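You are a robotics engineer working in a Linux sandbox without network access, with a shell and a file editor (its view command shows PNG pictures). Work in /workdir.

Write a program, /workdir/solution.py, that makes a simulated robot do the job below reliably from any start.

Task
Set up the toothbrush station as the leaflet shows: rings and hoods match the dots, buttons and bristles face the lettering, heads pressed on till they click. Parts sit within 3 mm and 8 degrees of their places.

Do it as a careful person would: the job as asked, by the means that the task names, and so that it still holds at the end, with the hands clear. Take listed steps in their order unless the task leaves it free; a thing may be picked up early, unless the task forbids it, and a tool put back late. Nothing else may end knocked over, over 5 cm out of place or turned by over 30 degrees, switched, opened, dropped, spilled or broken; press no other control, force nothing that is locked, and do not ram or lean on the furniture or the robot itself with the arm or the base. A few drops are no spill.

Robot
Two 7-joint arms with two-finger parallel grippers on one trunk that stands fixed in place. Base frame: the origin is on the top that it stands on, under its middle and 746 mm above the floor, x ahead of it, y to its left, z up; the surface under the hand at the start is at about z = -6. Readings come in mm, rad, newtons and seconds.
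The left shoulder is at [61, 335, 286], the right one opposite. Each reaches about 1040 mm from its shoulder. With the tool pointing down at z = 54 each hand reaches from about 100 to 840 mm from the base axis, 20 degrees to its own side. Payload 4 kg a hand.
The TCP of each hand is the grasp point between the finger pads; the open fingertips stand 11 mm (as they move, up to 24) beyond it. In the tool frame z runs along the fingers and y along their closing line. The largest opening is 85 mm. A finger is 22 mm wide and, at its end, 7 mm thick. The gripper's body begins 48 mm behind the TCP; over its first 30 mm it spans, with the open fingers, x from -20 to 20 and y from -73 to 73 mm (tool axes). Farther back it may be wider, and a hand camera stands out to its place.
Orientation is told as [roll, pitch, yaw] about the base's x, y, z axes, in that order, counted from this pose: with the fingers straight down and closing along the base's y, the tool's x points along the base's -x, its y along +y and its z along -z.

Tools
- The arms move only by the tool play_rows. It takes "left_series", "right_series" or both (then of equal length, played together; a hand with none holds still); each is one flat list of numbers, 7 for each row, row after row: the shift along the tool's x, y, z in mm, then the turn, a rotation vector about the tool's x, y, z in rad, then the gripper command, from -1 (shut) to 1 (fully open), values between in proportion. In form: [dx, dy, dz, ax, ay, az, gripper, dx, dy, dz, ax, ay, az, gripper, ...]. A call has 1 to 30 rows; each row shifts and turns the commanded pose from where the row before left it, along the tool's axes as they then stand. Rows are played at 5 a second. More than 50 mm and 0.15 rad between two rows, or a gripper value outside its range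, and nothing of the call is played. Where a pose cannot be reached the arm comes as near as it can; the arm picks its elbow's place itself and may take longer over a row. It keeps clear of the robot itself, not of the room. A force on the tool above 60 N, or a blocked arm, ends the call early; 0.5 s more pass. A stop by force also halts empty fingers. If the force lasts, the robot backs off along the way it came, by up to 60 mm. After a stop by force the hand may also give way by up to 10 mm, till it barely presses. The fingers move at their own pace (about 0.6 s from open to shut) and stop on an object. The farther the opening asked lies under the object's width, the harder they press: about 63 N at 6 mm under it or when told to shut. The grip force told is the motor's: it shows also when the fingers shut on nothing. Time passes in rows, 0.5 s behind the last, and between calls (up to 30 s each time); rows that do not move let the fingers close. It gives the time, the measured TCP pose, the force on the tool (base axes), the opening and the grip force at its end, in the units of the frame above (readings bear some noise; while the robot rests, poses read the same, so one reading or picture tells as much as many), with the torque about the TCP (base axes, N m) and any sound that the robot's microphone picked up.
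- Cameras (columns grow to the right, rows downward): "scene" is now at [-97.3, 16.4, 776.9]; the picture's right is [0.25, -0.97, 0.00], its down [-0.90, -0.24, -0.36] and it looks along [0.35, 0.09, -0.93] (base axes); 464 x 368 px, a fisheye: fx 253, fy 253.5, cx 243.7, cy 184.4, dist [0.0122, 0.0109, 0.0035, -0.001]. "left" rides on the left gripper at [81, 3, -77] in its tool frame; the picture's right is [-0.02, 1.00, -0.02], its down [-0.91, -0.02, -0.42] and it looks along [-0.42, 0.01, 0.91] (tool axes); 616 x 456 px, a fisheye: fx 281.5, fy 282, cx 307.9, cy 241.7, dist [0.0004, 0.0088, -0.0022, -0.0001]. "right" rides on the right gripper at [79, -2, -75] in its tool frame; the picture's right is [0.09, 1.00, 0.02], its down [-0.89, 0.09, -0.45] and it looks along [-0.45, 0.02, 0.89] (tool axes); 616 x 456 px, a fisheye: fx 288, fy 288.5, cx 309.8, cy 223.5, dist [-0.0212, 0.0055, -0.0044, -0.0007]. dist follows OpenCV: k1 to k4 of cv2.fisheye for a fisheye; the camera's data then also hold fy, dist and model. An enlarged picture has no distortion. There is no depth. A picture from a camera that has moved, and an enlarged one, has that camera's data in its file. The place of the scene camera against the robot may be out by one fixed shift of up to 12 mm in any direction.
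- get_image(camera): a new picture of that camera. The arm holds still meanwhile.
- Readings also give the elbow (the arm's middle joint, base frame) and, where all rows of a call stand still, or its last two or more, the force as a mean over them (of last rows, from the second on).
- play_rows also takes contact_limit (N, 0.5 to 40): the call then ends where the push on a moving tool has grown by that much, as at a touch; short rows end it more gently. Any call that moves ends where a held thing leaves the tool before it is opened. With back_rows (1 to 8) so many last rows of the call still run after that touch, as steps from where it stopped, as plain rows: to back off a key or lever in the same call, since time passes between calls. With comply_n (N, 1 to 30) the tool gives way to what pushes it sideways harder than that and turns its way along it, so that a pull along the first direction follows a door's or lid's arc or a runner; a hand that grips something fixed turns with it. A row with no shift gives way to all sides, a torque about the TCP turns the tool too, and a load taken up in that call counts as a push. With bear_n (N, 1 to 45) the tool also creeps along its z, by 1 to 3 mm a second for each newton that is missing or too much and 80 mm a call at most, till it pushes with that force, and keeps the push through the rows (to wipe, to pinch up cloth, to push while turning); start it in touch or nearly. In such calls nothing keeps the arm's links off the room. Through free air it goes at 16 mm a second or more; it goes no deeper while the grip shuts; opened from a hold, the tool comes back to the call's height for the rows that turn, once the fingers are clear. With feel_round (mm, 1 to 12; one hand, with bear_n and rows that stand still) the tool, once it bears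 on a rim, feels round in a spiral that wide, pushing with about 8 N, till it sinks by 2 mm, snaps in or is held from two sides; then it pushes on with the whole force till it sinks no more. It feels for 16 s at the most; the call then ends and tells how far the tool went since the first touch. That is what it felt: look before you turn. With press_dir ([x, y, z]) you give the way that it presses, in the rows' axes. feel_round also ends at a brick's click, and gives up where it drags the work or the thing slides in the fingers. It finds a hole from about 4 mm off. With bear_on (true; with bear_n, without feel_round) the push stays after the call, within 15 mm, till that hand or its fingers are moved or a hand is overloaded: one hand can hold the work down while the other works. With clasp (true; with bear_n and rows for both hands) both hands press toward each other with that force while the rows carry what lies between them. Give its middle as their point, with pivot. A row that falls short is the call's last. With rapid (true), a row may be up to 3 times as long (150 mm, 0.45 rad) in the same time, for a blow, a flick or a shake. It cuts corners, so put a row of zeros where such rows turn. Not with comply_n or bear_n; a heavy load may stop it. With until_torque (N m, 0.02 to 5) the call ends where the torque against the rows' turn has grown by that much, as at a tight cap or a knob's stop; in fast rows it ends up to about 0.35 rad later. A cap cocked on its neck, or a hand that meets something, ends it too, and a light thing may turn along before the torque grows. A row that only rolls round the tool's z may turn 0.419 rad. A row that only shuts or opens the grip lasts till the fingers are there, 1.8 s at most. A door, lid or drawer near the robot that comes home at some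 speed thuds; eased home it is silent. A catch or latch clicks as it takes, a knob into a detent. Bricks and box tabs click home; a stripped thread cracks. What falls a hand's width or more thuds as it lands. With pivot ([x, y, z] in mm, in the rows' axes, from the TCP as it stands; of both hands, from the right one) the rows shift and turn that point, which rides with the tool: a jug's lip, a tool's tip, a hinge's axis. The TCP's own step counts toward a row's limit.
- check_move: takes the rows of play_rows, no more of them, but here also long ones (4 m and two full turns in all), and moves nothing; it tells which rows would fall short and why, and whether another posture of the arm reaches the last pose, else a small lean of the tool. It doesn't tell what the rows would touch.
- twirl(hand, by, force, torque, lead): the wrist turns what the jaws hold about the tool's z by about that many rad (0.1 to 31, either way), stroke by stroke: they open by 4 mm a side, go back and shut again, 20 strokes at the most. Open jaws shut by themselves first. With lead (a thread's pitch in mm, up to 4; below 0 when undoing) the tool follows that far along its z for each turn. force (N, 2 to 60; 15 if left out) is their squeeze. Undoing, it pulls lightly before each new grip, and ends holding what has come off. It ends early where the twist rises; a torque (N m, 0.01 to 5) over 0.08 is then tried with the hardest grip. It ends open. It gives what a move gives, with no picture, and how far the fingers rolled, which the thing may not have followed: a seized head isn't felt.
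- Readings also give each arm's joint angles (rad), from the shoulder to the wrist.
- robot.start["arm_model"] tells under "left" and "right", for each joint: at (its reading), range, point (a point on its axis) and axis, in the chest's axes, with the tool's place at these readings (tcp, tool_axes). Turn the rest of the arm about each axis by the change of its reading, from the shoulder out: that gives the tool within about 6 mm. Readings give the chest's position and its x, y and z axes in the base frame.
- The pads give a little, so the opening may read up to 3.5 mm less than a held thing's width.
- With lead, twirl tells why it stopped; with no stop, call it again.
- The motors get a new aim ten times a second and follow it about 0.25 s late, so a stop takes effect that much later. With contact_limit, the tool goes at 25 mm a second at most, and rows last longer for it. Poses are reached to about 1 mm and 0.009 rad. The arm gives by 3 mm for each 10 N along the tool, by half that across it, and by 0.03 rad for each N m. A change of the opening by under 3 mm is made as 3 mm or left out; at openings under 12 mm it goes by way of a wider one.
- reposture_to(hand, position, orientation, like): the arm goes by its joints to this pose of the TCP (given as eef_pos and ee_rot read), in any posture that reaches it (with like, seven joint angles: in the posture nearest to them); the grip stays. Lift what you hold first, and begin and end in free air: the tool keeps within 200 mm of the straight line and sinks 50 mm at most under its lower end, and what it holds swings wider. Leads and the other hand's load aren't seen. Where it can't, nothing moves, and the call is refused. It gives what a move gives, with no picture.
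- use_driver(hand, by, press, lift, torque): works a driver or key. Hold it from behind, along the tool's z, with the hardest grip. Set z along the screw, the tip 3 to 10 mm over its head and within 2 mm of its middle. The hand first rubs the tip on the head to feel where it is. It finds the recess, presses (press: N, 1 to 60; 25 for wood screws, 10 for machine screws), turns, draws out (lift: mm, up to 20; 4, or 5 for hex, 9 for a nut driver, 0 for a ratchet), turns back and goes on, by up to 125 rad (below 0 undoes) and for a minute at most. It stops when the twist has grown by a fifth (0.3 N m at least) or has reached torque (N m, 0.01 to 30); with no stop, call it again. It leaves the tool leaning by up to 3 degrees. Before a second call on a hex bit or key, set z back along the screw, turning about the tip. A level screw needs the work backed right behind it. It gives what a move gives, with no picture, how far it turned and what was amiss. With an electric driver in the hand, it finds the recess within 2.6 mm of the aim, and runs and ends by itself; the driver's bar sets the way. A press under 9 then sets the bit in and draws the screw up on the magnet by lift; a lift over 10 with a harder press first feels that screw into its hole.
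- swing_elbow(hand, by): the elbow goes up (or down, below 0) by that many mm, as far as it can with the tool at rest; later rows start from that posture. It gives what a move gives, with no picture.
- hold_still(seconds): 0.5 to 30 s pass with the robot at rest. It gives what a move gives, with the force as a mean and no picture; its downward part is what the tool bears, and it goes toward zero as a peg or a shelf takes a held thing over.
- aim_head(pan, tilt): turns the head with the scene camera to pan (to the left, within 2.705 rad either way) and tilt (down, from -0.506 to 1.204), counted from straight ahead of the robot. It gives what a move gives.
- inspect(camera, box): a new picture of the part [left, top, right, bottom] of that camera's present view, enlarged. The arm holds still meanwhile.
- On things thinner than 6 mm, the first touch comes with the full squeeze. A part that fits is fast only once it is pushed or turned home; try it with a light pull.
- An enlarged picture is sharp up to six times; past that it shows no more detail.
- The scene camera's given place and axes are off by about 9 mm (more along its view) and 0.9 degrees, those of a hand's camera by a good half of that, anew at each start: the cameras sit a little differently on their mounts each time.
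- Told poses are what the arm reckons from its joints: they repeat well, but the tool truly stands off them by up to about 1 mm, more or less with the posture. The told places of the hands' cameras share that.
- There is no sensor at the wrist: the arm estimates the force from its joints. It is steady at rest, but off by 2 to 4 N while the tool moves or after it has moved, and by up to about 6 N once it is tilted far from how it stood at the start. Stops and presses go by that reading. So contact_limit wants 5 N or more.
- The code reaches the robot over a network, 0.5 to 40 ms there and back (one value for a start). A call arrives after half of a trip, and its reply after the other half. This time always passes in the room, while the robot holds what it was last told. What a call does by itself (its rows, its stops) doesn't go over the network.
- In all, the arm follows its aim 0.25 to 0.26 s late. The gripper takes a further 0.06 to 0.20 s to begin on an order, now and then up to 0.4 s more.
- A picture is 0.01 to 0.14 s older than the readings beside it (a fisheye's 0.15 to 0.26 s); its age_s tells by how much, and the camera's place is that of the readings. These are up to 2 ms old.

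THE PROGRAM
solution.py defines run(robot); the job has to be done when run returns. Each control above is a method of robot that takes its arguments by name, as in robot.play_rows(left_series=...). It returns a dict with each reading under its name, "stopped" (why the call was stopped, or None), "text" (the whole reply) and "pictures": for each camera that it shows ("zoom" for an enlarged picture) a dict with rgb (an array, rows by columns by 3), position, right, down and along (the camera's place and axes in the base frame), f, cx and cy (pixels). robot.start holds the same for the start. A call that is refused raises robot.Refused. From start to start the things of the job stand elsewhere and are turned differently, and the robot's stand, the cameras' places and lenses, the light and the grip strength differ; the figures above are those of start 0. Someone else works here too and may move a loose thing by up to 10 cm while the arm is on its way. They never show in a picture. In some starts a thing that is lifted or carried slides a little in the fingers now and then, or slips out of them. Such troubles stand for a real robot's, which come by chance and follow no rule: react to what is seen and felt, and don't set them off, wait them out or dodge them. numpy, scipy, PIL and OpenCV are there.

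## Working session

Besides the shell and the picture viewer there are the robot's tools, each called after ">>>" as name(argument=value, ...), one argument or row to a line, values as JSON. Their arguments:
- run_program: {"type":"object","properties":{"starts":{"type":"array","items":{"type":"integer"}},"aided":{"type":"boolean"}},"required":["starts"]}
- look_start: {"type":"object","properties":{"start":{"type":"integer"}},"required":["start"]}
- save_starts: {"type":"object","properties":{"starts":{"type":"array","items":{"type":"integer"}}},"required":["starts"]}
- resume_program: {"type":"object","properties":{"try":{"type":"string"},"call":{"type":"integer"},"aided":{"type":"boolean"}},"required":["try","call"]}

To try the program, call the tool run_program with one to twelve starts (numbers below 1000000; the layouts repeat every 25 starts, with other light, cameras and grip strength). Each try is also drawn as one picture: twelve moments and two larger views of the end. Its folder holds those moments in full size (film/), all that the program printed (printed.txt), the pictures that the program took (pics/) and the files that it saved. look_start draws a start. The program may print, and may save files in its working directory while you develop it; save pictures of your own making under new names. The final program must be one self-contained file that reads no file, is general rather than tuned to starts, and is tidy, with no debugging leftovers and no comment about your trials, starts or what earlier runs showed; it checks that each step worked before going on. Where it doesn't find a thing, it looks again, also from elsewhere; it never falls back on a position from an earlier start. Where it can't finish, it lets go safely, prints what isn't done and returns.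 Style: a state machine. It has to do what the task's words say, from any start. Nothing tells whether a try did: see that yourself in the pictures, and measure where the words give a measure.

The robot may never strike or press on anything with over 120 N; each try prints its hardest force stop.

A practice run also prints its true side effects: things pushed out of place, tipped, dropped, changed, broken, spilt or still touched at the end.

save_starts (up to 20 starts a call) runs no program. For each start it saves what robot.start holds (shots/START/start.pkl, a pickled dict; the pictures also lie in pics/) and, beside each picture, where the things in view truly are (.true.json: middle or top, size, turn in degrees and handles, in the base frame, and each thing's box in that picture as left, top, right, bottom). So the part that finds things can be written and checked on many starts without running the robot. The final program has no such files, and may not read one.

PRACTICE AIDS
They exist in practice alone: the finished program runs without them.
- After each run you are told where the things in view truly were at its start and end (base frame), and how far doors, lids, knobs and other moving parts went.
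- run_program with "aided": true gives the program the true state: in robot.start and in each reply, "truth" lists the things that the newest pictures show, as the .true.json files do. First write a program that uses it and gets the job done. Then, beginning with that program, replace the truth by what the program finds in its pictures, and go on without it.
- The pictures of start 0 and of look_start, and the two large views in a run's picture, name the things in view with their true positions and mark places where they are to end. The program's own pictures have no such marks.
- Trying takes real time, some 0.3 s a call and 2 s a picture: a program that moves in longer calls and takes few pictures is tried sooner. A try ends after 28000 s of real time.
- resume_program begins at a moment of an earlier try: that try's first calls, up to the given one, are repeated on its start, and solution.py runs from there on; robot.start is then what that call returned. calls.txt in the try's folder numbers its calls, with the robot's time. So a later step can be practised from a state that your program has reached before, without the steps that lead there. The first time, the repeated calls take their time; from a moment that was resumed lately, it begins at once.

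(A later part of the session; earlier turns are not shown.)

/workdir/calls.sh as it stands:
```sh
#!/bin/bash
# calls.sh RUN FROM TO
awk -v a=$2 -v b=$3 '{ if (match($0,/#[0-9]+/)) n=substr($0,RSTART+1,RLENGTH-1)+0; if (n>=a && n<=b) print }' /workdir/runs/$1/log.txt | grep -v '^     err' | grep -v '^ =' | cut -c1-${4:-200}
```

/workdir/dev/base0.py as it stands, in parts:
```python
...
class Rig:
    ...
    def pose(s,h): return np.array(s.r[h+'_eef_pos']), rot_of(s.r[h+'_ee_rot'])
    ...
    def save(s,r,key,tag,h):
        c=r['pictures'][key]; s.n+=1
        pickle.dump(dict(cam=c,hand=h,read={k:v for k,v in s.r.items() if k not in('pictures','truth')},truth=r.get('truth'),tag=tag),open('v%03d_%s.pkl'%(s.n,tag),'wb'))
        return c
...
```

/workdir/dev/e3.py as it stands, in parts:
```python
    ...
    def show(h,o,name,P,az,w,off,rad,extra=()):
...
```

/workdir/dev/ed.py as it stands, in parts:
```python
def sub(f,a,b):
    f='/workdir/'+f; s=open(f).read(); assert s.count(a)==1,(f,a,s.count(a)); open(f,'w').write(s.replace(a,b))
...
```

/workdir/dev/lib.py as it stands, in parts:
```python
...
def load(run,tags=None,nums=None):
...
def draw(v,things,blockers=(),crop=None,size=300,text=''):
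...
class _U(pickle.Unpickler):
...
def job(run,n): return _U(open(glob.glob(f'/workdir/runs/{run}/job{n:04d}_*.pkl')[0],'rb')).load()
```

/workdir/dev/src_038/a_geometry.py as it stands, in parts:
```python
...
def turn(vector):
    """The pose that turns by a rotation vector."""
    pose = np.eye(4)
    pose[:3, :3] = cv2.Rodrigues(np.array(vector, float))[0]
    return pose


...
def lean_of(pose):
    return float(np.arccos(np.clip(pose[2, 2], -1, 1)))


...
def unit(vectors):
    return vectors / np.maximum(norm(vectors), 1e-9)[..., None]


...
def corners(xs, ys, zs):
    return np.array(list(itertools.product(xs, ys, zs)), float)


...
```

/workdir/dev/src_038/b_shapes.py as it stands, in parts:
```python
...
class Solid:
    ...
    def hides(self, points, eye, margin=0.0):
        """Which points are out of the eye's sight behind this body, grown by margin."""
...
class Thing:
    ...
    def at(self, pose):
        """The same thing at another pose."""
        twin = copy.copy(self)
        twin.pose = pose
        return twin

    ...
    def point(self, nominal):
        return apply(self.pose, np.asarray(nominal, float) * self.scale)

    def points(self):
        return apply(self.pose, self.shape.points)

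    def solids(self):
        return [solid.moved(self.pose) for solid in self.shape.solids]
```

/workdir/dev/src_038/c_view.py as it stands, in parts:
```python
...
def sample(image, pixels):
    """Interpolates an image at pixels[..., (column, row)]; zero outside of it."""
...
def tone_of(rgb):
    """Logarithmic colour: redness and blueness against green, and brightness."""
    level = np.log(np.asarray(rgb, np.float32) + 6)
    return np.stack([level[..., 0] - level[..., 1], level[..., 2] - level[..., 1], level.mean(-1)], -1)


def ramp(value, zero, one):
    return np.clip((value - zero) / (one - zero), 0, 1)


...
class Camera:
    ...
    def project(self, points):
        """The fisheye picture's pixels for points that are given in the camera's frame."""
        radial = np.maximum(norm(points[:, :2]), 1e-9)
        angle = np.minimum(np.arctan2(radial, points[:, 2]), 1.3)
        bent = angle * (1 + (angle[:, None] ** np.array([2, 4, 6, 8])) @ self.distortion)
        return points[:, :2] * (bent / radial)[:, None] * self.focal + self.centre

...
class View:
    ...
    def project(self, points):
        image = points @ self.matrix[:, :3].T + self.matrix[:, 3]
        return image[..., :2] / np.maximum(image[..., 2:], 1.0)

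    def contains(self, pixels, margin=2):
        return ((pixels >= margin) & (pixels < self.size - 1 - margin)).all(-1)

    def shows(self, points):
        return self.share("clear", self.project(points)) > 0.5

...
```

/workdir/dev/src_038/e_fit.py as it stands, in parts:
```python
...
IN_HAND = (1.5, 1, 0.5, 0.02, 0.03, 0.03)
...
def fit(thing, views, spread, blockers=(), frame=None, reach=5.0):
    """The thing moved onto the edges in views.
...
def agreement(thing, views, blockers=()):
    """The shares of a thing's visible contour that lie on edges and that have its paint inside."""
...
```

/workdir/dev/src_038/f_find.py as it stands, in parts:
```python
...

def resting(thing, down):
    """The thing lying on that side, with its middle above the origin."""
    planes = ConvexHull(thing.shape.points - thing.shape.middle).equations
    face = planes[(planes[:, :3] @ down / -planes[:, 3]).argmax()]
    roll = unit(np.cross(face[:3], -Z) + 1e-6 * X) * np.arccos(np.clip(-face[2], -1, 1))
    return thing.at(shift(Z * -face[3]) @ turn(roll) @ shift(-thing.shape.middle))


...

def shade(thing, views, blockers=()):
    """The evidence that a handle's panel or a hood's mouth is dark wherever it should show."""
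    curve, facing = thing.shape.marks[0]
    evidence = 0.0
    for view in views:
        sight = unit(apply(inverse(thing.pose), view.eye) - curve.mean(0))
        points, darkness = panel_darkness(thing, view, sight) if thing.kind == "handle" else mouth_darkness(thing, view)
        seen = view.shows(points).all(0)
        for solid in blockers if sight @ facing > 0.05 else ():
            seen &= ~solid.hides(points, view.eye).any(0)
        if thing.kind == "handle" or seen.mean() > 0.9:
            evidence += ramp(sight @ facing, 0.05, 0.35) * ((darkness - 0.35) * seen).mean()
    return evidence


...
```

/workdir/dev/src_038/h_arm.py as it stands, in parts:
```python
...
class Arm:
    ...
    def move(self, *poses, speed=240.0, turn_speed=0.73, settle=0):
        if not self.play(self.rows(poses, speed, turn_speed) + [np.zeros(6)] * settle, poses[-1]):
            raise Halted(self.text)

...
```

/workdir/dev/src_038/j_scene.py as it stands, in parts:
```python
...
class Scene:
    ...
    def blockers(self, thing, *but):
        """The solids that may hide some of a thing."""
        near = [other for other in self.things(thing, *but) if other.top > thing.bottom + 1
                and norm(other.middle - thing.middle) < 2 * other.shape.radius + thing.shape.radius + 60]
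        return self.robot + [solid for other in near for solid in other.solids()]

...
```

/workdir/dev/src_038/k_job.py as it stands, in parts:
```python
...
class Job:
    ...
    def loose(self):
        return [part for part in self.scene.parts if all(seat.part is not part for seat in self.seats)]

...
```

View /tmp/a.png

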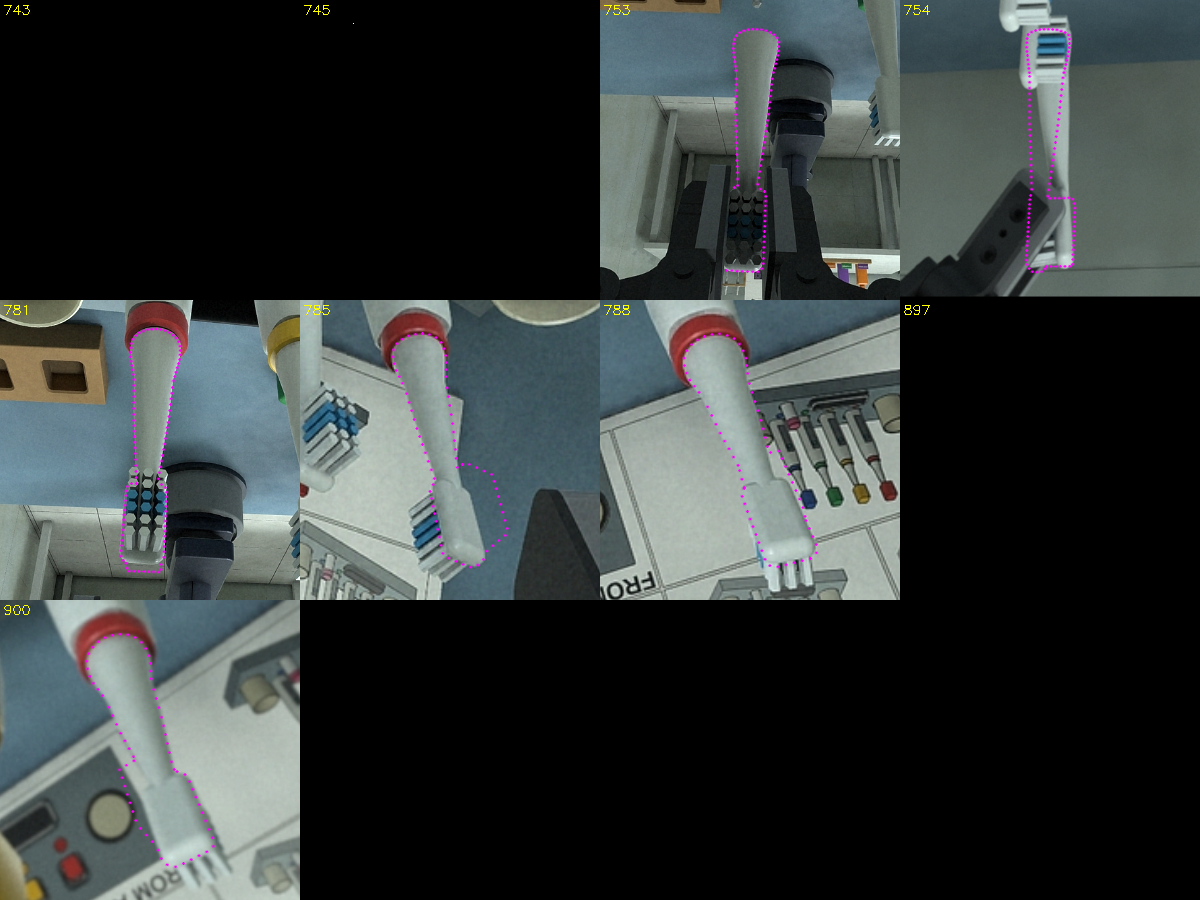

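```bash
cd /workdir && diff -rq src dev/src_038; cd dev && cat > t33.py <<'E'
from lib import *
from PIL import Image
ims=[]
for run,n,rng in (('038_start10',573,range(559,574)),('038_start10',690,range(690,700)),('038_start14',994,range(994,1003)),('038_start14',1016,range(1016,1024)),('038_start14',1069,range(1069,1079))):
    j=job(run,n); p=[q for q in j.loose() if q.kind=='head' and lean_of(q.pose)>1][0]
    for v in load(run,['APPROACH','SEARCH'],rng): ims.append(draw(v,[p],crop=p.points(),text=run[-2:]+' '+str(v.number)))
while len(ims)%4: ims.append(ims[0]*0)
Image.fromarray(np.vstack([np.hstack(ims[i:i+4]) for i in range(0,len(ims),4)])).save('/tmp/a.png')
E
python t33.py; cat ../src/e_fit.py
```

```text
# ---------------------------------------------------------------- fitting a shape to pictures

GRAZING = 0.12
DRIFT = 0.003  # by how much of their range views from different postures disagree
SCATTER = np.vstack([np.zeros(7), np.random.default_rng(0).normal(size=(39, 7))])
# How far off a thing may be: three shifts and three turns.
ON_SUPPORT = (2, 2, 0.3, 0, 0, 0.2)
NEARBY = (2, 2, 0.3, 0.004, 0.004, 0.15)
IN_HAND = (1.5, 1, 0.5, 0.02, 0.03, 0.03)
IN_SEAT = (1.5, 1.5, 1.5, 0.02, 0.02, 0.1)
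ANY_WAY = (2, 2, 2, 0.08, 0.08, 0.1)
STATION_PLAY = (1.5, 1.5, 0.3, 0, 0, 0.002)
HOST_PLAY = (1.5, 1.5, 0.3, 0.005, 0.005, 0.01)

Contour = collections.namedtuple("Contour", "points normals painted")


def trace(curve, view):
    """Evenly spaced points round the convex outline of some points, with its outward normals in the picture."""
    pixels = view.project(curve)
    order = cv2.convexHull(pixels.astype(np.float32), returnPoints=False)[:, 0]
    sides = np.roll(pixels[order], -1, 0) - pixels[order]
    ends = np.cumsum(norm(sides))
    count = int(np.clip(2.5 * np.sqrt(ends[-1]), 8, 140))
    way = (np.arange(count) + 0.5) / count * ends[-1]
    side = np.searchsorted(ends, way)
    share = ((ends[side] - way) / np.maximum(norm(sides[side]), 1e-9))[:, None]
    points = curve[order][side] * share + np.roll(curve[order], -1, 0)[side] * (1 - share)
    return points, unit(sides[side])[:, ::-1] * (1, -1)


def contour(thing, view, blockers=()):
    """The edges of a thing that a view should show; painted tells those that border its main paint."""
    solids = thing.solids()
    curves = [solid.points for solid in solids]
    for curve, facing in thing.shape.marks:
        curve = apply(thing.pose, curve)
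        if unit(view.eye - curve.mean(0)) @ thing.pose[:3, :3] @ facing > GRAZING:
            curves.append(curve)
    traces = [trace(curve, view) for curve in curves]
    points, normals = (np.vstack(column) for column in zip(*traces))
    owner = np.repeat(np.arange(len(traces)), [len(found) for found, _ in traces])
    painted = np.isin(owner, [index for index, solid in enumerate(solids) if solid.paint == solids[0].paint])
    pixels = view.project(points)
    seen = view.contains(pixels, 6)
    for index, solid in enumerate(solids if len(solids) > 1 else ()):
        covered = solid.hides(points, view.eye, -0.2)
        if solid.paint == solids[0].paint:
            covered |= painted & solid.hides(points, 2 * points - view.eye, 0.1)
        seen &= ~covered | (owner == index)
    low, high = pixels.min(0), pixels.max(0)
    for solid in (*view.screens, *blockers):
        spread = view.project(solid.points)
        if (spread.min(0) < high).all() and (spread.max(0) > low).all():
            seen[seen] = ~solid.hides(points[seen], view.eye, 0.6)
    return Contour(points[seen], normals[seen], painted[seen])


def edges_near(view, edge, reach):
    """The clearest steps of colour across a contour: their offsets in mm and their strengths from 0 to 1."""
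    zoom = view.pixels_per_mm(edge.points)
    span = int(max(reach * zoom.mean(), 3)) + 3
    steps = np.arange(-span, span + 1)
    lines = view.project(edge.points)[:, None] + edge.normals[:, None] * steps[:, None]
    along = edge.normals[:, None, ::-1] * (1.5, -1.5)
    tone = tone_of(np.mean([sample(view.rgb, lines + side * along) for side in (-1, 0, 1)], 0) + 6)
    change = norm((tone[:, 4:] + tone[:, 3:-1] - tone[:, 1:-3] - tone[:, :-4]) * (1.0, 1.0, 0.5))
    change *= view.contains(lines[:, 2:-2], 4)
    before, here, after = change[:, :-2], change[:, 1:-1], change[:, 2:]
    height = np.where((here > before) & (here >= after), here, 0)
    offsets = steps[3:-3] + 0.5 * (after - before) / np.maximum(2 * here - before - after, 1e-6)
    rows, best = np.arange(len(height))[:, None], np.argsort(-height, 1)[:, :4]
    height = height[rows, best]
    strength = ramp(height, 0.04, 0.14) * np.sqrt(height / np.maximum(height[:, :1], 1e-6))
    return np.where(height > 0, offsets[rows, best], 0) / zoom[:, None], strength


def blur_of(view, edge):
    """How closely, in mm, a contour can be expected to meet the edges in a view."""
    zoom = view.pixels_per_mm(edge.points)
    return np.hypot(0.8 / zoom, 0.2 + view.focal / zoom / 1000)


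def looks_round(thing, views):
    """Whether the views can't tell how a thing is turned about its own axis."""
    if thing.kind == "handle":
        return all(unit(thing.middle - view.eye) @ thing.pose[:3, 1] < 1.5 * GRAZING for view in views)
    return SYMMETRY[thing.kind] > 2


def descend(errors, slopes, offsets, strength, blur, slack):
    """Moves each of many guessed errors to where it meets most edges. Returns the likeliest outcome."""
    for share in (1.0, 1.0, 0.8, 0.6, 0.5, 0.4, 0.3):
        gaps = offsets - (errors @ slopes.T)[..., None]
        weights = strength * np.exp(-0.5 * gaps ** 2 / ((share * slack) ** 2 + blur[:, None] ** 2))
        support = weights.sum(-1) + 0.15
        likelihood = 0.25 * np.log(support).sum(-1) - 0.5 * (errors ** 2).sum(-1)
        weights *= (0.25 / support / blur ** 2)[..., None]
        normal = (slopes.T * weights.sum(-1)[:, None]) @ slopes + np.eye(slopes.shape[1])
        errors = np.linalg.solve(normal, ((weights * offsets).sum(-1) @ slopes)[..., None])[..., 0]
    return errors[likelihood.argmax()]


def fit(thing, views, spread, blockers=(), frame=None, reach=5.0):
    """The thing moved onto the edges in views.

    spread tells how far it may be off: three shifts and three turns, along the axes of frame."""
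    frame = shift(thing.point((0, 0, thing.shape.middle[2]))) if frame is None else frame
    drifts = [DRIFT * norm(view.eye - thing.middle) * (len(views) > 1) for view in views]
    spread = np.array([*spread, 0.03 * (thing.kind == "leaflet"), *np.repeat(drifts, 2)])
    if looks_round(thing, views) and abs(thing.pose[:3, 2] @ frame[:3, 2]) > 0.9:
        spread[5] = 0
    error = np.zeros(len(spread))

    def moved():
        step = error * spread
        return thing.at(frame @ shift(step[:3]) @ turn(step[3:6]) @ inverse(frame) @ thing.pose).grown(step[6])

    for width, guesses in ((reach, 1.3 * SCATTER), (reach / 2, 0.6 * SCATTER[:12]), (1.5, SCATTER[:1])):
        columns, found = [], moved()
        for index, view in enumerate(views):
            own = slice(7 + 2 * index, 9 + 2 * index)
            edge = contour(found, view, blockers)
            if len(edge.points) < 6:
                continue
            edge.points[:] += view.pose[:3, :2] @ (error * spread)[own]
            pixels = view.project(edge.points)
            across = (edge.normals @ view.matrix[:2, :3]
                      - (edge.normals * pixels).sum(1)[:, None] * view.matrix[2, :3]) / view.focal
            lever = np.cross(edge.points - frame[:3, 3], across)
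            swell = ((edge.points - thing.pose[:3, 3]) * across).sum(1)
            slopes = np.zeros((len(across), len(spread)))
            slopes[:, :7] = np.column_stack([across @ frame[:3, :3], lever @ frame[:3, :3], swell])
            slopes[:, own] = edge.normals
            slopes *= spread
            offsets, strength = edges_near(view, edge, width)
            columns.append((slopes, offsets + (slopes @ error)[:, None], strength, blur_of(view, edge)))
        if not columns:
            break
        guesses = error + np.pad(guesses, ((0, 0), (0, 2 * len(views))))
        error = descend(guesses, *(np.concatenate(column) for column in zip(*columns)), width / 4)
    return moved()


def agreement(thing, views, blockers=()):
    """The shares of a thing's visible contour that lie on edges and that have its paint inside."""
    hits, paints = [], []
    for view in views:
        edge = contour(thing, view, blockers)
        if len(edge.points) < 6:
            continue
        offsets, strength = edges_near(view, edge, 1.5)
        blur = blur_of(view, edge)
        hits += list((np.minimum(1.5 * strength, 1) * np.exp(-0.25 * (offsets / blur[:, None]) ** 2)).max(1))
        depth = (blur + 0.7) * view.pixels_per_mm(edge.points)
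        if thing.paint in (*HUES, *GREYS):
            inside = view.project(edge.points) - edge.normals * depth[:, None]
            paints += list(view.share(thing.paint, inside)[edge.painted])
    return sum(hits) / (len(hits) + 3), sum(paints) / (len(paints) + 3)


def best_fit(guesses, views, spread, blockers=(), frame=None):
    """Fits each guess. Returns the one that the views bear out best with least change, the first if in doubt."""
    found = [fit(guess, views, spread, blockers, frame) for guess in guesses]
    scores = np.array([agreement(thing, views, blockers) for thing in found]) @ (1, 0.3)
    scores -= [0.02 * norm(thing.middle - guess.middle) for thing, guess in zip(found, guesses)]
    scores[0] += 0.04
    return found[scores.argmax()]
```

View /tmp/a.png

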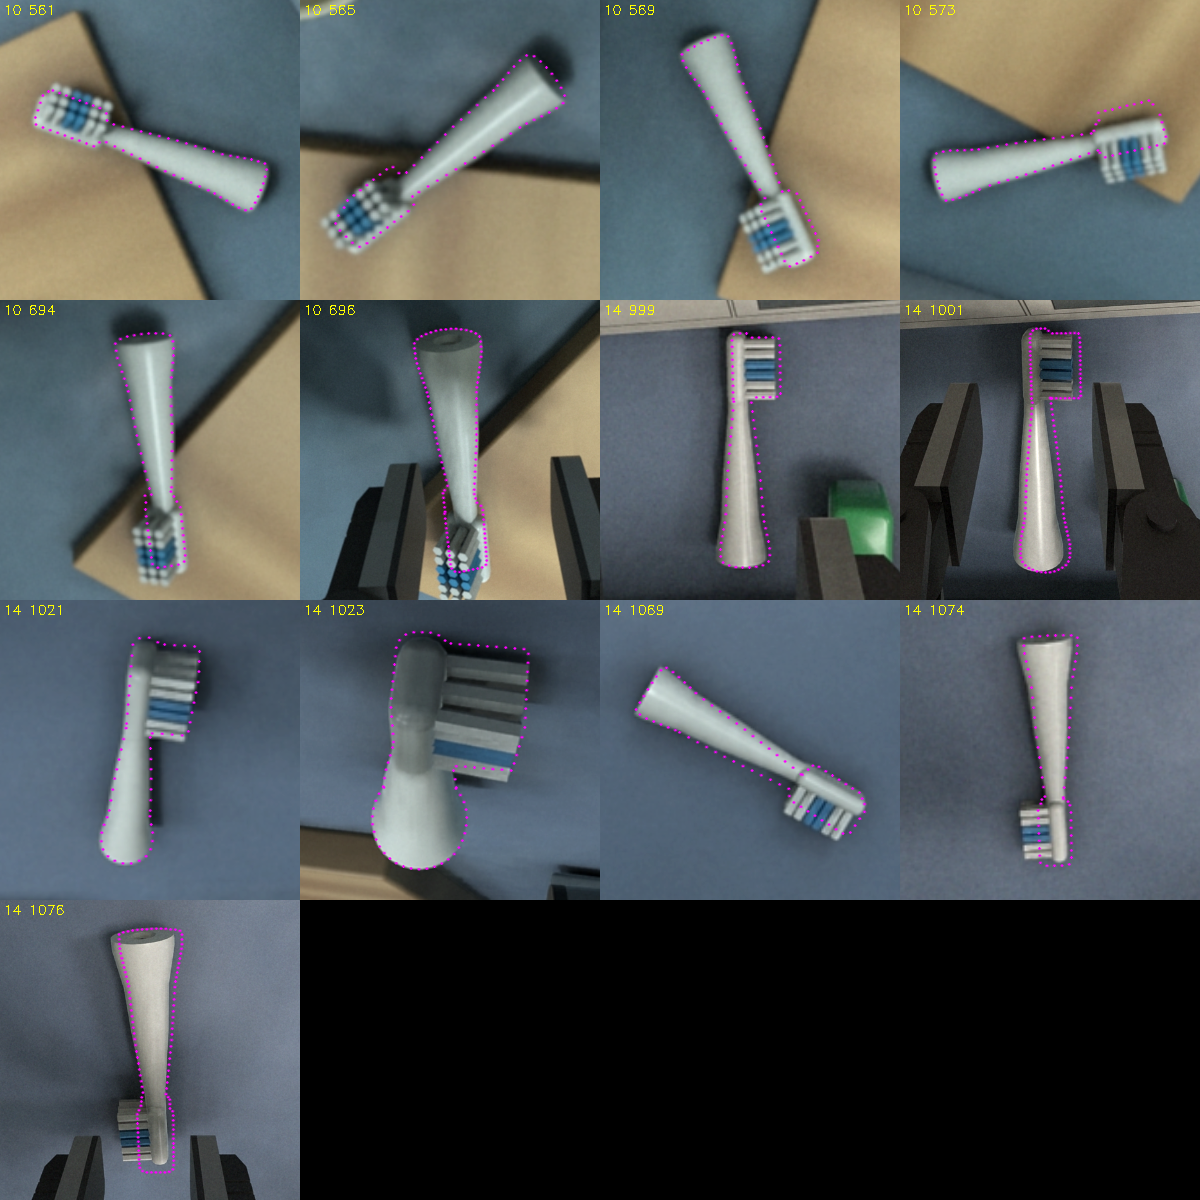

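```bash
cd /workdir && cat src/c_view.py; sed -n 1,94p src/b_shapes.py
```

```text
# ---------------------------------------------------------------- pictures

# Vivid paints: hue and its spread in degrees, least saturation.
HUES = {"red": (351, 22, 0.5), "yellow": (285, 13, 0.7), "green": (218, 33, 0.33), "blue": (126, 27, 0.38),
        "pink": (26, 17, 0.28), "wood": (310, 16, 0.33)}
# Pale paints: redness, blueness and their spread, range of brightness.
GREYS = {"white": (0.07, -0.06, 0.11, -1.0, 2.0), "cream": (0.11, -0.27, 0.17, -1.7, 2.0),
         "bright": (0.07, -0.06, 0.11, 0.2, 2.0), "black": (0.05, -0.02, 0.17, -9.0, -0.8),
         "dark": (0.05, -0.02, 0.13, -9.0, -0.3)}


def sample(image, pixels):
    """Interpolates an image at pixels[..., (column, row)]; zero outside of it."""
    flat = np.asarray(pixels, np.float32).reshape(-1, 2)
    count = len(flat)
    padded = np.zeros((count // 1024 + 1, 1024, 2), np.float32)
    padded.reshape(-1, 2)[:count] = np.clip(flat, -9, 9999)
    values = cv2.remap(image, padded, None, cv2.INTER_LINEAR).astype(np.float32)
    return values.reshape(-1, *image.shape[2:])[:count].reshape(np.shape(pixels)[:-1] + image.shape[2:])


def tone_of(rgb):
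    """Logarithmic colour: redness and blueness against green, and brightness."""
    level = np.log(np.asarray(rgb, np.float32) + 6)
    return np.stack([level[..., 0] - level[..., 1], level[..., 2] - level[..., 1], level.mean(-1)], -1)


def ramp(value, zero, one):
    return np.clip((value - zero) / (one - zero), 0, 1)


def likenesses(tone):
    """For each paint, how much tones look like it. They are counted from the tone of the station's top."""
    red, blue, light = cv2.split(tone)
    saturation, angle = cv2.cartToPolar(red, blue, angleInDegrees=True)
    for paint, (hue, spread, vivid) in HUES.items():
        off = 180 - np.abs(np.abs(angle - hue) - 180)
        yield paint, ramp(off, spread + 5, spread - 5) * ramp(saturation, 0.75 * vivid, 1.25 * vivid)
    for paint, (redness, blueness, spread, too_dark, too_light) in GREYS.items():
        yield paint, (ramp(cv2.magnitude(red - redness, blue - blueness), spread + 0.03, spread - 0.03)
                      * ramp(light, too_dark - 0.15, too_dark + 0.15) * ramp(light, too_light + 0.15, too_light - 0.15))


class Camera:
    """What is known of one camera: its lens, the errors of its mount and of its arm, its colour cast."""

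    def __init__(self, name, picture):
        self.name = name
        self.focal = np.array([picture["f"], picture["fy"]])
        self.centre = np.array([picture["cx"], picture["cy"]])
        self.distortion = np.array(picture["dist"])
        self.size = np.array(picture["rgb"].shape[1::-1])
        self.correction = np.eye(4)
        self.bias = np.zeros(3)
        self.white = np.zeros(3, np.float32)

    def project(self, points):
        """The fisheye picture's pixels for points that are given in the camera's frame."""
        radial = np.maximum(norm(points[:, :2]), 1e-9)
        angle = np.minimum(np.arctan2(radial, points[:, 2]), 1.3)
        bent = angle * (1 + (angle[:, None] ** np.array([2, 4, 6, 8])) @ self.distortion)
        return points[:, :2] * (bent / radial)[:, None] * self.focal + self.centre

    def box(self, points):
        """The square of the fisheye picture round such points."""
        pixels = self.project(points)
        half = np.clip(np.ptp(pixels, axis=0).max() / 2, 30, self.size[1] / 2 - 20)
        middle = np.clip((pixels.min(0) + pixels.max(0)) / 2, half, self.size - half)
        return [float(v) for v in (*(middle - half), *(middle + half))]


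def told_pose(picture):
    pose = shift(picture["position"])
    axes = np.array([picture["right"], picture["down"], picture["along"]]).T
    pose[:3, :3] = Rotation.from_matrix(axes).as_matrix()
    return pose


class View:
    """An enlarged (pinhole) picture. screens are the solids of the robot that stand in it."""

    def __init__(self, camera, picture, screens=()):
        self.camera = camera
        self.told = told_pose(picture)
        self.focal = picture["f"]
        self.centre = np.array([picture["cx"], picture["cy"]])
        self.rgb = cv2.GaussianBlur(picture["rgb"], (0, 0), 0.8)
        self.size = np.array(self.rgb.shape[1::-1])
        self.screens = list(screens)
        self.settle()

    def settle(self):
        """Takes over what is now known of the camera."""
        self.put(shift(self.camera.bias) @ self.told @ self.camera.correction)
        self.layers = {}

    def put(self, pose):
        lens = np.array([[self.focal, 0, self.centre[0]], [0, self.focal, self.centre[1]], [0, 0, 1]])
        self.pose, self.eye, self.matrix = pose, pose[:3, 3], lens @ inverse(pose)[:3]

    def moved(self, change):
        twin = copy.copy(self)
        twin.put(change @ self.pose)
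        twin.screens = [solid.moved(change) for solid in self.screens]
        return twin

    def layer(self, paint):
        """How much each pixel looks like a paint, from 0 to 255; "clear" is 255 where no screen stands.

        Black that fringes a screen counts as a part of it."""
        if not self.layers:
            clear = self.layers["clear"] = np.full(self.rgb.shape[:2], 255, np.uint8)
            for solid in self.screens:
                cv2.fillConvexPoly(clear, cv2.convexHull(self.project(solid.points).astype(np.int32)), 0)
            tone = tone_of(self.rgb) - self.camera.white
            clear[(cv2.distanceTransform(clear, cv2.DIST_L2, 3) < min(0.1 * self.focal, 50)) & (tone[..., 2] < -0.65)] = 0
            for name, share in likenesses(tone):
                self.layers[name] = (share * clear).astype(np.uint8)
        return self.layers[paint]

    def share(self, paint, pixels):
        return sample(self.layer(paint), pixels) / 255

    def brightness(self, points):
        return tone_of(sample(self.rgb, self.project(points)))[..., 2]

    def project(self, points):
        image = points @ self.matrix[:, :3].T + self.matrix[:, 3]
        return image[..., :2] / np.maximum(image[..., 2:], 1.0)

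    def contains(self, pixels, margin=2):
        return ((pixels >= margin) & (pixels < self.size - 1 - margin)).all(-1)

    def shows(self, points):
        return self.share("clear", self.project(points)) > 0.5

    def pixels_per_mm(self, points):
        return self.focal / np.maximum(points @ self.matrix[2, :3] + self.matrix[2, 3], 1.0)
# ---------------------------------------------------------------- the parts' shapes


class Solid:
    """A convex body of one paint."""

    def __init__(self, paint, *points, planes=None):
        self.paint = paint
        self.points = np.vstack(points)
        self.planes = np.unique(ConvexHull(self.points).equations.round(5), axis=0) if planes is None else planes

    def moved(self, pose):
        return Solid(self.paint, apply(pose, self.points), planes=self.planes @ inverse(pose))

    def scaled(self, scale):
        planes = self.planes / np.r_[np.ones(3) * scale, 1]
        return Solid(self.paint, self.points * scale, planes=planes / norm(planes[:, :3])[:, None])

    def skin(self, spacing):
        """Points all over the surface."""
        patches = [self.points]
        for triangle in self.points[ConvexHull(self.points).simplices]:
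            count = int(2 * norm(triangle - np.roll(triangle, 1, 0)).max() / spacing) + 1
            weights = [(i, j, count - i - j) for i in range(count + 1) for j in range(count + 1 - i)]
            patches.append(np.array(weights) @ triangle / count)
        points = np.vstack(patches)
        return points[np.unique((points // spacing).astype(int), axis=0, return_index=True)[1]]

    def holds(self, points, margin=0.0):
        return (points @ self.planes[:, :3].T + self.planes[:, 3] < margin).all(-1)

    def hides(self, points, eye, margin=0.0):
        """Which points are out of the eye's sight behind this body, grown by margin."""
        height = points @ self.planes[:, :3].T + self.planes[:, 3] - margin
        rise = (eye - points) @ self.planes[:, :3].T
        rise[np.abs(rise) < 1e-9] = 1e-9
        crossing = -height / rise
        enter = np.where(rise < 0, crossing, 0.0).max(-1)
        leave = np.where(rise > 0, crossing, 1.0).min(-1)
        return np.maximum(enter, 0.0) < np.minimum(leave, 1.0)


class Shape:
    """Solids, and marks: closed curves on the surface, each with the direction that it faces."""

    def __init__(self, solids, marks=()):
        self.solids = solids
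        self.marks = marks
        self.points = np.vstack([solid.points for solid in solids])
        self.middle = (self.points.min(0) + self.points.max(0)) / 2
        self.radius = norm(self.points - self.middle).max()

    def scaled(self, scale):
        return Shape([solid.scaled(scale) for solid in self.solids],
                     [(curve * scale, facing) for curve, facing in self.marks])


def lathe(paint, *profile):
    """A round solid through (z, radius) sections."""
    return Solid(paint, *(outline(z, radius) for z, radius in profile))


def loft(paint, *sections):
    """A solid through (z, half x, half y, corner radius) sections."""
    return Solid(paint, *(outline(*section, steps=4) for section in sections))


def squircle(z, half_x, half_y):
    """Points round a level section of a handle."""
    circle = outline(0, 1, steps=9)
    return circle / np.linalg.norm(circle, 3, axis=1)[:, None] * (half_x, half_y, 0) + Z * z


def on_front(y, z, *size):
    """A mark on a face that looks toward -y."""
    return outline(y, *size, at=(0, z))[:, [0, 2, 1]], -Y


STATION_TOP = 34.0
WELL_FLOOR = 12.0
COLUMNS = (-75.0, -25.0, 25.0, 75.0)
SOCKET_Y = 28.0
DOTS = np.array([(x, -2.0, STATION_TOP + 0.4) for x in COLUMNS])
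DOT_RADIUS = 7.5
WELLS = ([("timer", (72, -37), (14.1,)), ("tray", (-30, -37), (57, 18, 10))]
         + [("beaker", (x, 0), (26.5,)) for x in (135, -135)]
         + [("handle", (x, SOCKET_Y), (15.1, 16.6, 9.1)) for x in COLUMNS[::-1]])
SYMMETRY = {"timer": 24, "beaker": 24, "ring": 24, "tray": 2, "hood": 2, "rack": 2, "board": 2,
            "handle": 1, "head": 1, "station": 1, "leaflet": 1}
RACK_SOCKETS = np.array([(x, 0.0, 6.0) for x in (-84, -28, 28, 84)])

SHAPES = {
    "timer": Shape([lathe("pink", (0, 11), (1, 12), (13, 12), (13.7, 11.3)),
                    lathe("pink", (58.3, 11.3), (59, 12), (71, 12), (72, 11)),
```

```bash
cd /workdir && grep -h "\* press" runs/03[0-8]*/log.txt | awk '{print $NF}' | sort | uniq -c; grep "\* press" runs/03[3-8]*/log.txt | grep "clicks 0" | cut -c6-120; ./calls.sh 038_start10 756 779 200 | grep play | awk '{print $1,$8,$15}' | tr '\n' ' '; echo; ./calls.sh 038_start10 1083 1100 150 | grep -v '^>>' | cut -c1-130
```

```text
      5 0
    140 1
037_start50/log.txt: * press head [ 0.15  1.12 17.76] RELEASE clicks 0
038_start10/log.txt: * press head [-1.49 -0.94  0.5 ] RELEASE clicks 0
038_start10/log.txt: * press head [ 0.13 -0.34  0.03] RELEASE clicks 0
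#756 [378.6, [-0.9, #757 243.0] 6.3] #758 243.0] 10.0] #759 242.5] 12.9] #760 241.9] 15.7] #761 241.1] 16.5] #762 238.6] 17.3] #763 238.6] 22.1] #764 238.3] 23.6] #765 235.4] 21.1] #766 235.3] 24.4] #767 235.2] 28.4] #768 235.0] 31.4] #769 233.6] 36.5] #770 232.1] 37.0] #771 232.1] 39.7] #772 231.3] 33.3] #773 225.8] 36.5] #774 225.7] 40.4] #775 225.6] 44.8] #776 225.6] 48.4] #777 225.6] 52.4] #778 226.3] 6.1] #779 225.8] 1.7] 
   #1083 1664.2 repo 0  l [279.9, 358.6, 365.3] [0.004, -0.328, -1.569] F [0.6, 0.5, 1.0] Tz 0.03 o 26.4 0.1 q [-0.5, -0.1, 0.0, 1
   #1084 1673.7 repo 0  r [368.2, 59.1, 364.5] [-0.007, 0.002, -0.146] F [-0.4, -0.4, 0.4] Tz 0.03 o 85.3 0.1 q [0.9, 0.5, 0.0, 1.
   #1085 1675.2 play 5  r [368.9, 59.0, 267.9] [0.0, 0.005, -0.147] F [-1.0, 1.8, 1.1] Tz -0.05 o 26.4 0.1 q [0.9, 0.5, -0.0, 1.4,
   look #1086 APPROACH head
 * track head True [-1.87 -0.46 -0.01] 0.5° [0.87 0.92] 
   #1087 1676.4 play 3  r [366.8, 58.3, 262.6] [0.0, 0.005, -0.138] F [-0.3, 1.7, 0.6] Tz -0.02 o 26.4 0.1 q [0.9, 0.5, -0.0, 1.4,
   look #1088 APPROACH head
 * track head True [0.01 0.05 0.05] 0.4° [0.84 0.97] 
   #1089 1677.5 play 1  r [366.7, 58.4, 262.7] [0.0, 0.005, -0.122] F [-0.7, 1.3, 0.4] Tz -0.03 o 26.4 0.1 q [0.9, 0.5, -0.0, 1.4,
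   #1090 1679.4 play 7 {'contact_limit': 8} r [367.0, 58.8, 228.8] [-0.002, 0.005, -0.122] F [-2.2, 2.9, 2.0] Tz 0.09 o 26.4 0.1 q
   #1091 1680.5 play 1  r [367.3, 58.7, 229.2] [0.0, 0.0, -0.124] F [-2.0, 2.7, 1.0] Tz 0.02 o 12.5 85.8 q [0.9, 0.5, 0.0, 1.4, -0
   #1092 1681.8 play 4  r [366.7, 58.9, 259.6] [0.0, 0.0, -0.124] F [-3.5, 2.5, -0.7] Tz -0.03 o 12.5 85.7 q [0.9, 0.5, 0.0, 1.4, 
   #1094 1688.9 play 30  r [366.6, 58.9, 336.1] [-0.002, 0.0, 3.122] F [-1.5, 1.1, -1.4] Tz 0.09 o 12.5 85.5 q [1.3, 0.5, 0.6, 1.2
   #1095 1690.6 play 6  r [367.1, 58.1, 274.1] [-0.002, 0.0, 3.124] F [-0.7, 1.6, -0.2] Tz -0.03 o 12.5 86.1 q [1.3, 0.5, 0.7, 1.4
   look #1096 AIM head
   look #1097 AIM head
 * aim head foot [-0.13  0.37 -0.18] rot [ 0.5   0.65 -0.15] [0.86 0.72]  goal [-0.67  0.28  0.01]
   #1098 1691.7 play 1  r [367.3, 60.0, 273.9] [0.012, -0.014, 3.117] F [-0.1, 0.7, -0.7] Tz 0.12 o 12.5 85.4 q [1.3, 0.5, 0.7, 1.
   #1099 1694.5 play 11 {'contact_limit': 8} r [367.8, 59.6, 228.6] [0.012, -0.009, 3.117] F [-0.5, 1.1, 2.7] Tz -0.01 o 12.5 85.4
 * insert head [0.23 0.06 0.13] PRESS clicks 0
   #1100 1695.2 play 1  r [368.3, 59.5, 228.5] [0.01, -0.012, 3.117] F [-0.7, 0.8, 6.0] Tz -0.01 o 12.5 85.6 q [1.3, 0.6, 0.6, 1.4
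```

```bash
cd /workdir/dev && python - <<'E'
from ed import *
sub('src/f_find.py','''def shade(thing, views, blockers=()):
    """The evidence that a handle's panel or a hood's mouth is dark wherever it should show."""
''','''def banding(head, views, blockers=()):
    """The evidence that the blue band shows across a head's bristles, and not across its back."""
    evidence = 0.0
    for view, (xs, ys, facing, sense) in itertools.product(views, HEAD_FACES):
        points = head.point([corners(xs, ys, [z]) for z in (66.3, 59.5, 73.2)])
        seen = view.shows(points).all(0) * max(unit(view.eye - points[0, 0]) @ head.pose[:3, :3] @ facing, 0)
        for solid in blockers if seen.any() else ():
            seen *= ~solid.hides(points, view.eye).any(0)
        band, *beside = tone_of(sample(view.rgb, view.project(points))) @ (-1, 1, 0)
        evidence += ((sense * ramp(band - np.max(beside, 0), 0.1, 0.4) - 0.3 * (sense > 0)) * seen).mean()
    return evidence


def shade(thing, views, blockers=()):
    """The evidence that a handle's panel or a hood's mouth is dark wherever it should show."""
''')
sub('src/f_find.py','''

def resting(''','''
# The faces round a head's brush: x and y on each, where it looks, and how much a band there speaks for the pose.
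HEAD_FACES = (((-3.2, 0, 3.2), [-12], -Y, 1), ((-3, 0, 3), [3.1], Y, -1),
              ([4.5], (-5, -8, -11), X, 1), ([-4.5], (-5, -8, -11), -X, 1),
              ([5.7], (-1, 1.5), X, -0.5), ([-5.7], (-1, 1.5), -X, -0.5))


def resting(''')
E
cat > t34.py <<'E'
from lib import *
from lib import _U
# in-hand: banding of believed pose vs flipped
R=[]
for f in sorted(glob.glob('/workdir/runs/03[5-8]*/job*_INSERT.pkl')):
    run=f.split('/')[3]; n=int(f.split('job')[-1][:4])
    j=_U(open(f,'rb')).load(); p=j.move.part
    if p.kind!='head' or not j.seat: continue
    V=load(run,['AIM'],(n-1,n)); B=j.scene.blockers(p)+j.arm.solids()
    q=p.at(p.pose@turn(Z*np.pi))
    R.append((banding(p,V[:1],B),banding(q,V[:1],B),banding(p,V[1:],B),banding(q,V[1:],B),agreement(p,V[:1],B)[0]-agreement(fit(q,V,IN_HAND,B,j.arm.pose),V[:1],B)[0],unit(V[0].eye-p.point((0,0,66)))@p.pose[:3,1],run,n))
R.sort(key=lambda r:r[0]-r[1]); print(len(R))
for r in R[:22]+R[22::12]: print(np.array(r[:6]),r[6][1:3],r[6][9:],r[7])
E
python t34.py
```

```text
89
[ 0.    0.    0.   -0.01  0.03  0.71] 36 54 539
[ 0.    0.    0.   -0.02  0.04  0.71] 36 54 601
[0.   0.   0.   0.   0.05 0.71] 36 54 704
[ 0.    0.    0.    0.   -0.    0.83] 36 57 845
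[0.   0.   0.01 0.   0.02 0.7 ] 36 58 642
[0.   0.   0.01 0.   0.04 0.68] 36 59 755
[ 0.    0.    0.   -0.28  0.45 -0.17] 36 59 801
[0.   0.   0.   0.   0.02 0.67] 37 55 1311
[ 0.    0.    0.08  0.   -0.01  0.87] 37 78 816
[ 0.    0.    0.13  0.   -0.01  0.87] 37 78 903
[ 0.    0.    0.   -0.02  0.    0.69] 37 81 620
[ 0.    0.    0.32  0.   -0.02  0.71] 38 10 588
[ 0.    0.    0.33  0.   -0.06  0.72] 38 10 621
[ 0.    0.   -0.13  0.   -0.04  0.98] 38 10 754
[ 0.    0.    0.    0.   -0.01  0.86] 38 13 690
[ 0.    0.    0.    0.   -0.01  0.86] 38 13 726
[ 0.   -0.02  0.28  0.    0.    0.7 ] 37 50 1029
[ 0.   -0.03  0.29  0.    0.01  0.69] 37 50 1096
[ 0.   -0.05  0.   -0.1   0.07  0.68] 38 11 689
[ 0.   -0.05 -0.12  0.    0.08  0.7 ] 37 50 877
[ 0.   -0.06  0.09  0.   -0.04  0.65] 35 28 586
[ 0.   -0.06  0.12  0.   -0.02  0.66] 35 28 657
[ 0.   -0.06  0.34  0.    0.01  0.67] 36 51 614
[ 0.   -0.06  0.   -0.01  0.02  0.68] 36 57 721
[ 0.   -0.06  0.01  0.    0.02  0.7 ] 36 58 609
[ 0.   -0.08  0.07  0.   -0.06  0.82] 35 28 613
[ 0.   -0.11  0.11  0.   -0.02  0.63] 35 25 946
[-0.03 -0.18 -0.12  0.    0.08  0.64] 37 50 887
```

```bash
cd /workdir/dev && python - <<'E'
from ed import *
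sub('src/f_find.py','''        seen = view.shows(points).all(0) * max(unit(view.eye - points[0, 0]) @ head.pose[:3, :3] @ facing, 0)
        for solid in blockers if seen.any() else ():
            seen *= ~solid.hides(points, view.eye).any(0)
        band, *beside = tone_of(sample(view.rgb, view.project(points))) @ (-1, 1, 0)
''','''        pixels = view.project(points)
        seen = view.contains(pixels).all(0) * max(unit(view.eye - points[0, 0]) @ head.pose[:3, :3] @ facing, 0)
        for solid in (*view.screens, *blockers) if seen.any() else ():
            seen *= ~solid.hides(points, view.eye).any(0)
        band, *beside = tone_of(sample(view.rgb, pixels)) @ (-1, 1, 0)
''')
E
sed -i 's/R\[:22\]+R\[22::12\]/R[:8]+R[8::12]/' t34.py; python t34.py; cat > t35.py <<'E'
from lib import *
from PIL import Image
ims=[]
for run,n in (('038_start10',754),('038_start10',588),('037_start78',816),('037_start50',877)):
    j=job(run,n); p=j.move.part
    for v in load(run,['AIM'],(n-1,n)):
        c=p.point(corners((-12,12),(-14,8),(50,80))); im=draw(v,[],crop=c,text=str(v.number))
        u=v.project(c); cc=(u.min(0)+u.max(0))/2; h=np.ptp(u,axis=0).max()*0.6+6; k=300/(2*h); o=cc-h
        for q,col in ((p,(0,255,0)),(p.at(p.pose@turn(Z*np.pi)),(255,0,0))):
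          for xs,ys,fa,se in HEAD_FACES:
            P=q.point([corners(xs, ys, [z]) for z in (66.3, 59.5, 73.2)]).reshape(-1,3)
            if unit(v.eye-P[0])@q.pose[:3,:3]@fa>0.1 and se>0:
                for w in (v.project(P)-o)*k: cv2.circle(im,tuple(w.round().astype(int).tolist()),2,col,-1)
        ims.append(im)
Image.fromarray(np.vstack([np.hstack(ims[i:i+4]) for i in range(0,len(ims),4)])).save('/tmp/a.png')
E
python t35.py
```

```text
89
[-0.57  0.69 -0.13  0.   -0.04  0.98] 38 10 754
[ 0.    0.04  0.09  0.   -0.04  0.65] 35 28 586
[-0.02  0.    0.   -0.28  0.45 -0.17] 36 59 801
[ 0.   -0.01  0.   -0.    0.06  0.68] 38 11 627
[ 0.   -0.03  0.12  0.   -0.02  0.66] 35 28 657
[ 0.   -0.03  0.   -0.   -0.    0.68] 38 11 720
[ 0.   -0.03  0.   -0.02  0.03  0.67] 36 56 815
[ 0.   -0.04  0.28  0.    0.    0.7 ] 37 50 1029
[ 0.   -0.05  0.29  0.    0.01  0.69] 37 50 1096
[ 0.   -0.12  0.   -0.    0.03  0.69] 38 14 980
[ 0.   -0.15 -0.02  0.    0.02  0.62] 35 25 992
[-0.   -0.18  0.    0.    0.01  0.64] 35 30 571
[-0.01 -0.2   0.08  0.    0.07  0.68] 37 59 864
[-0.   -0.2   0.   -0.02  0.05  0.72] 36 54 570
[ 0.   -0.24  0.12  0.   -0.02  0.84] 37 81 573
```

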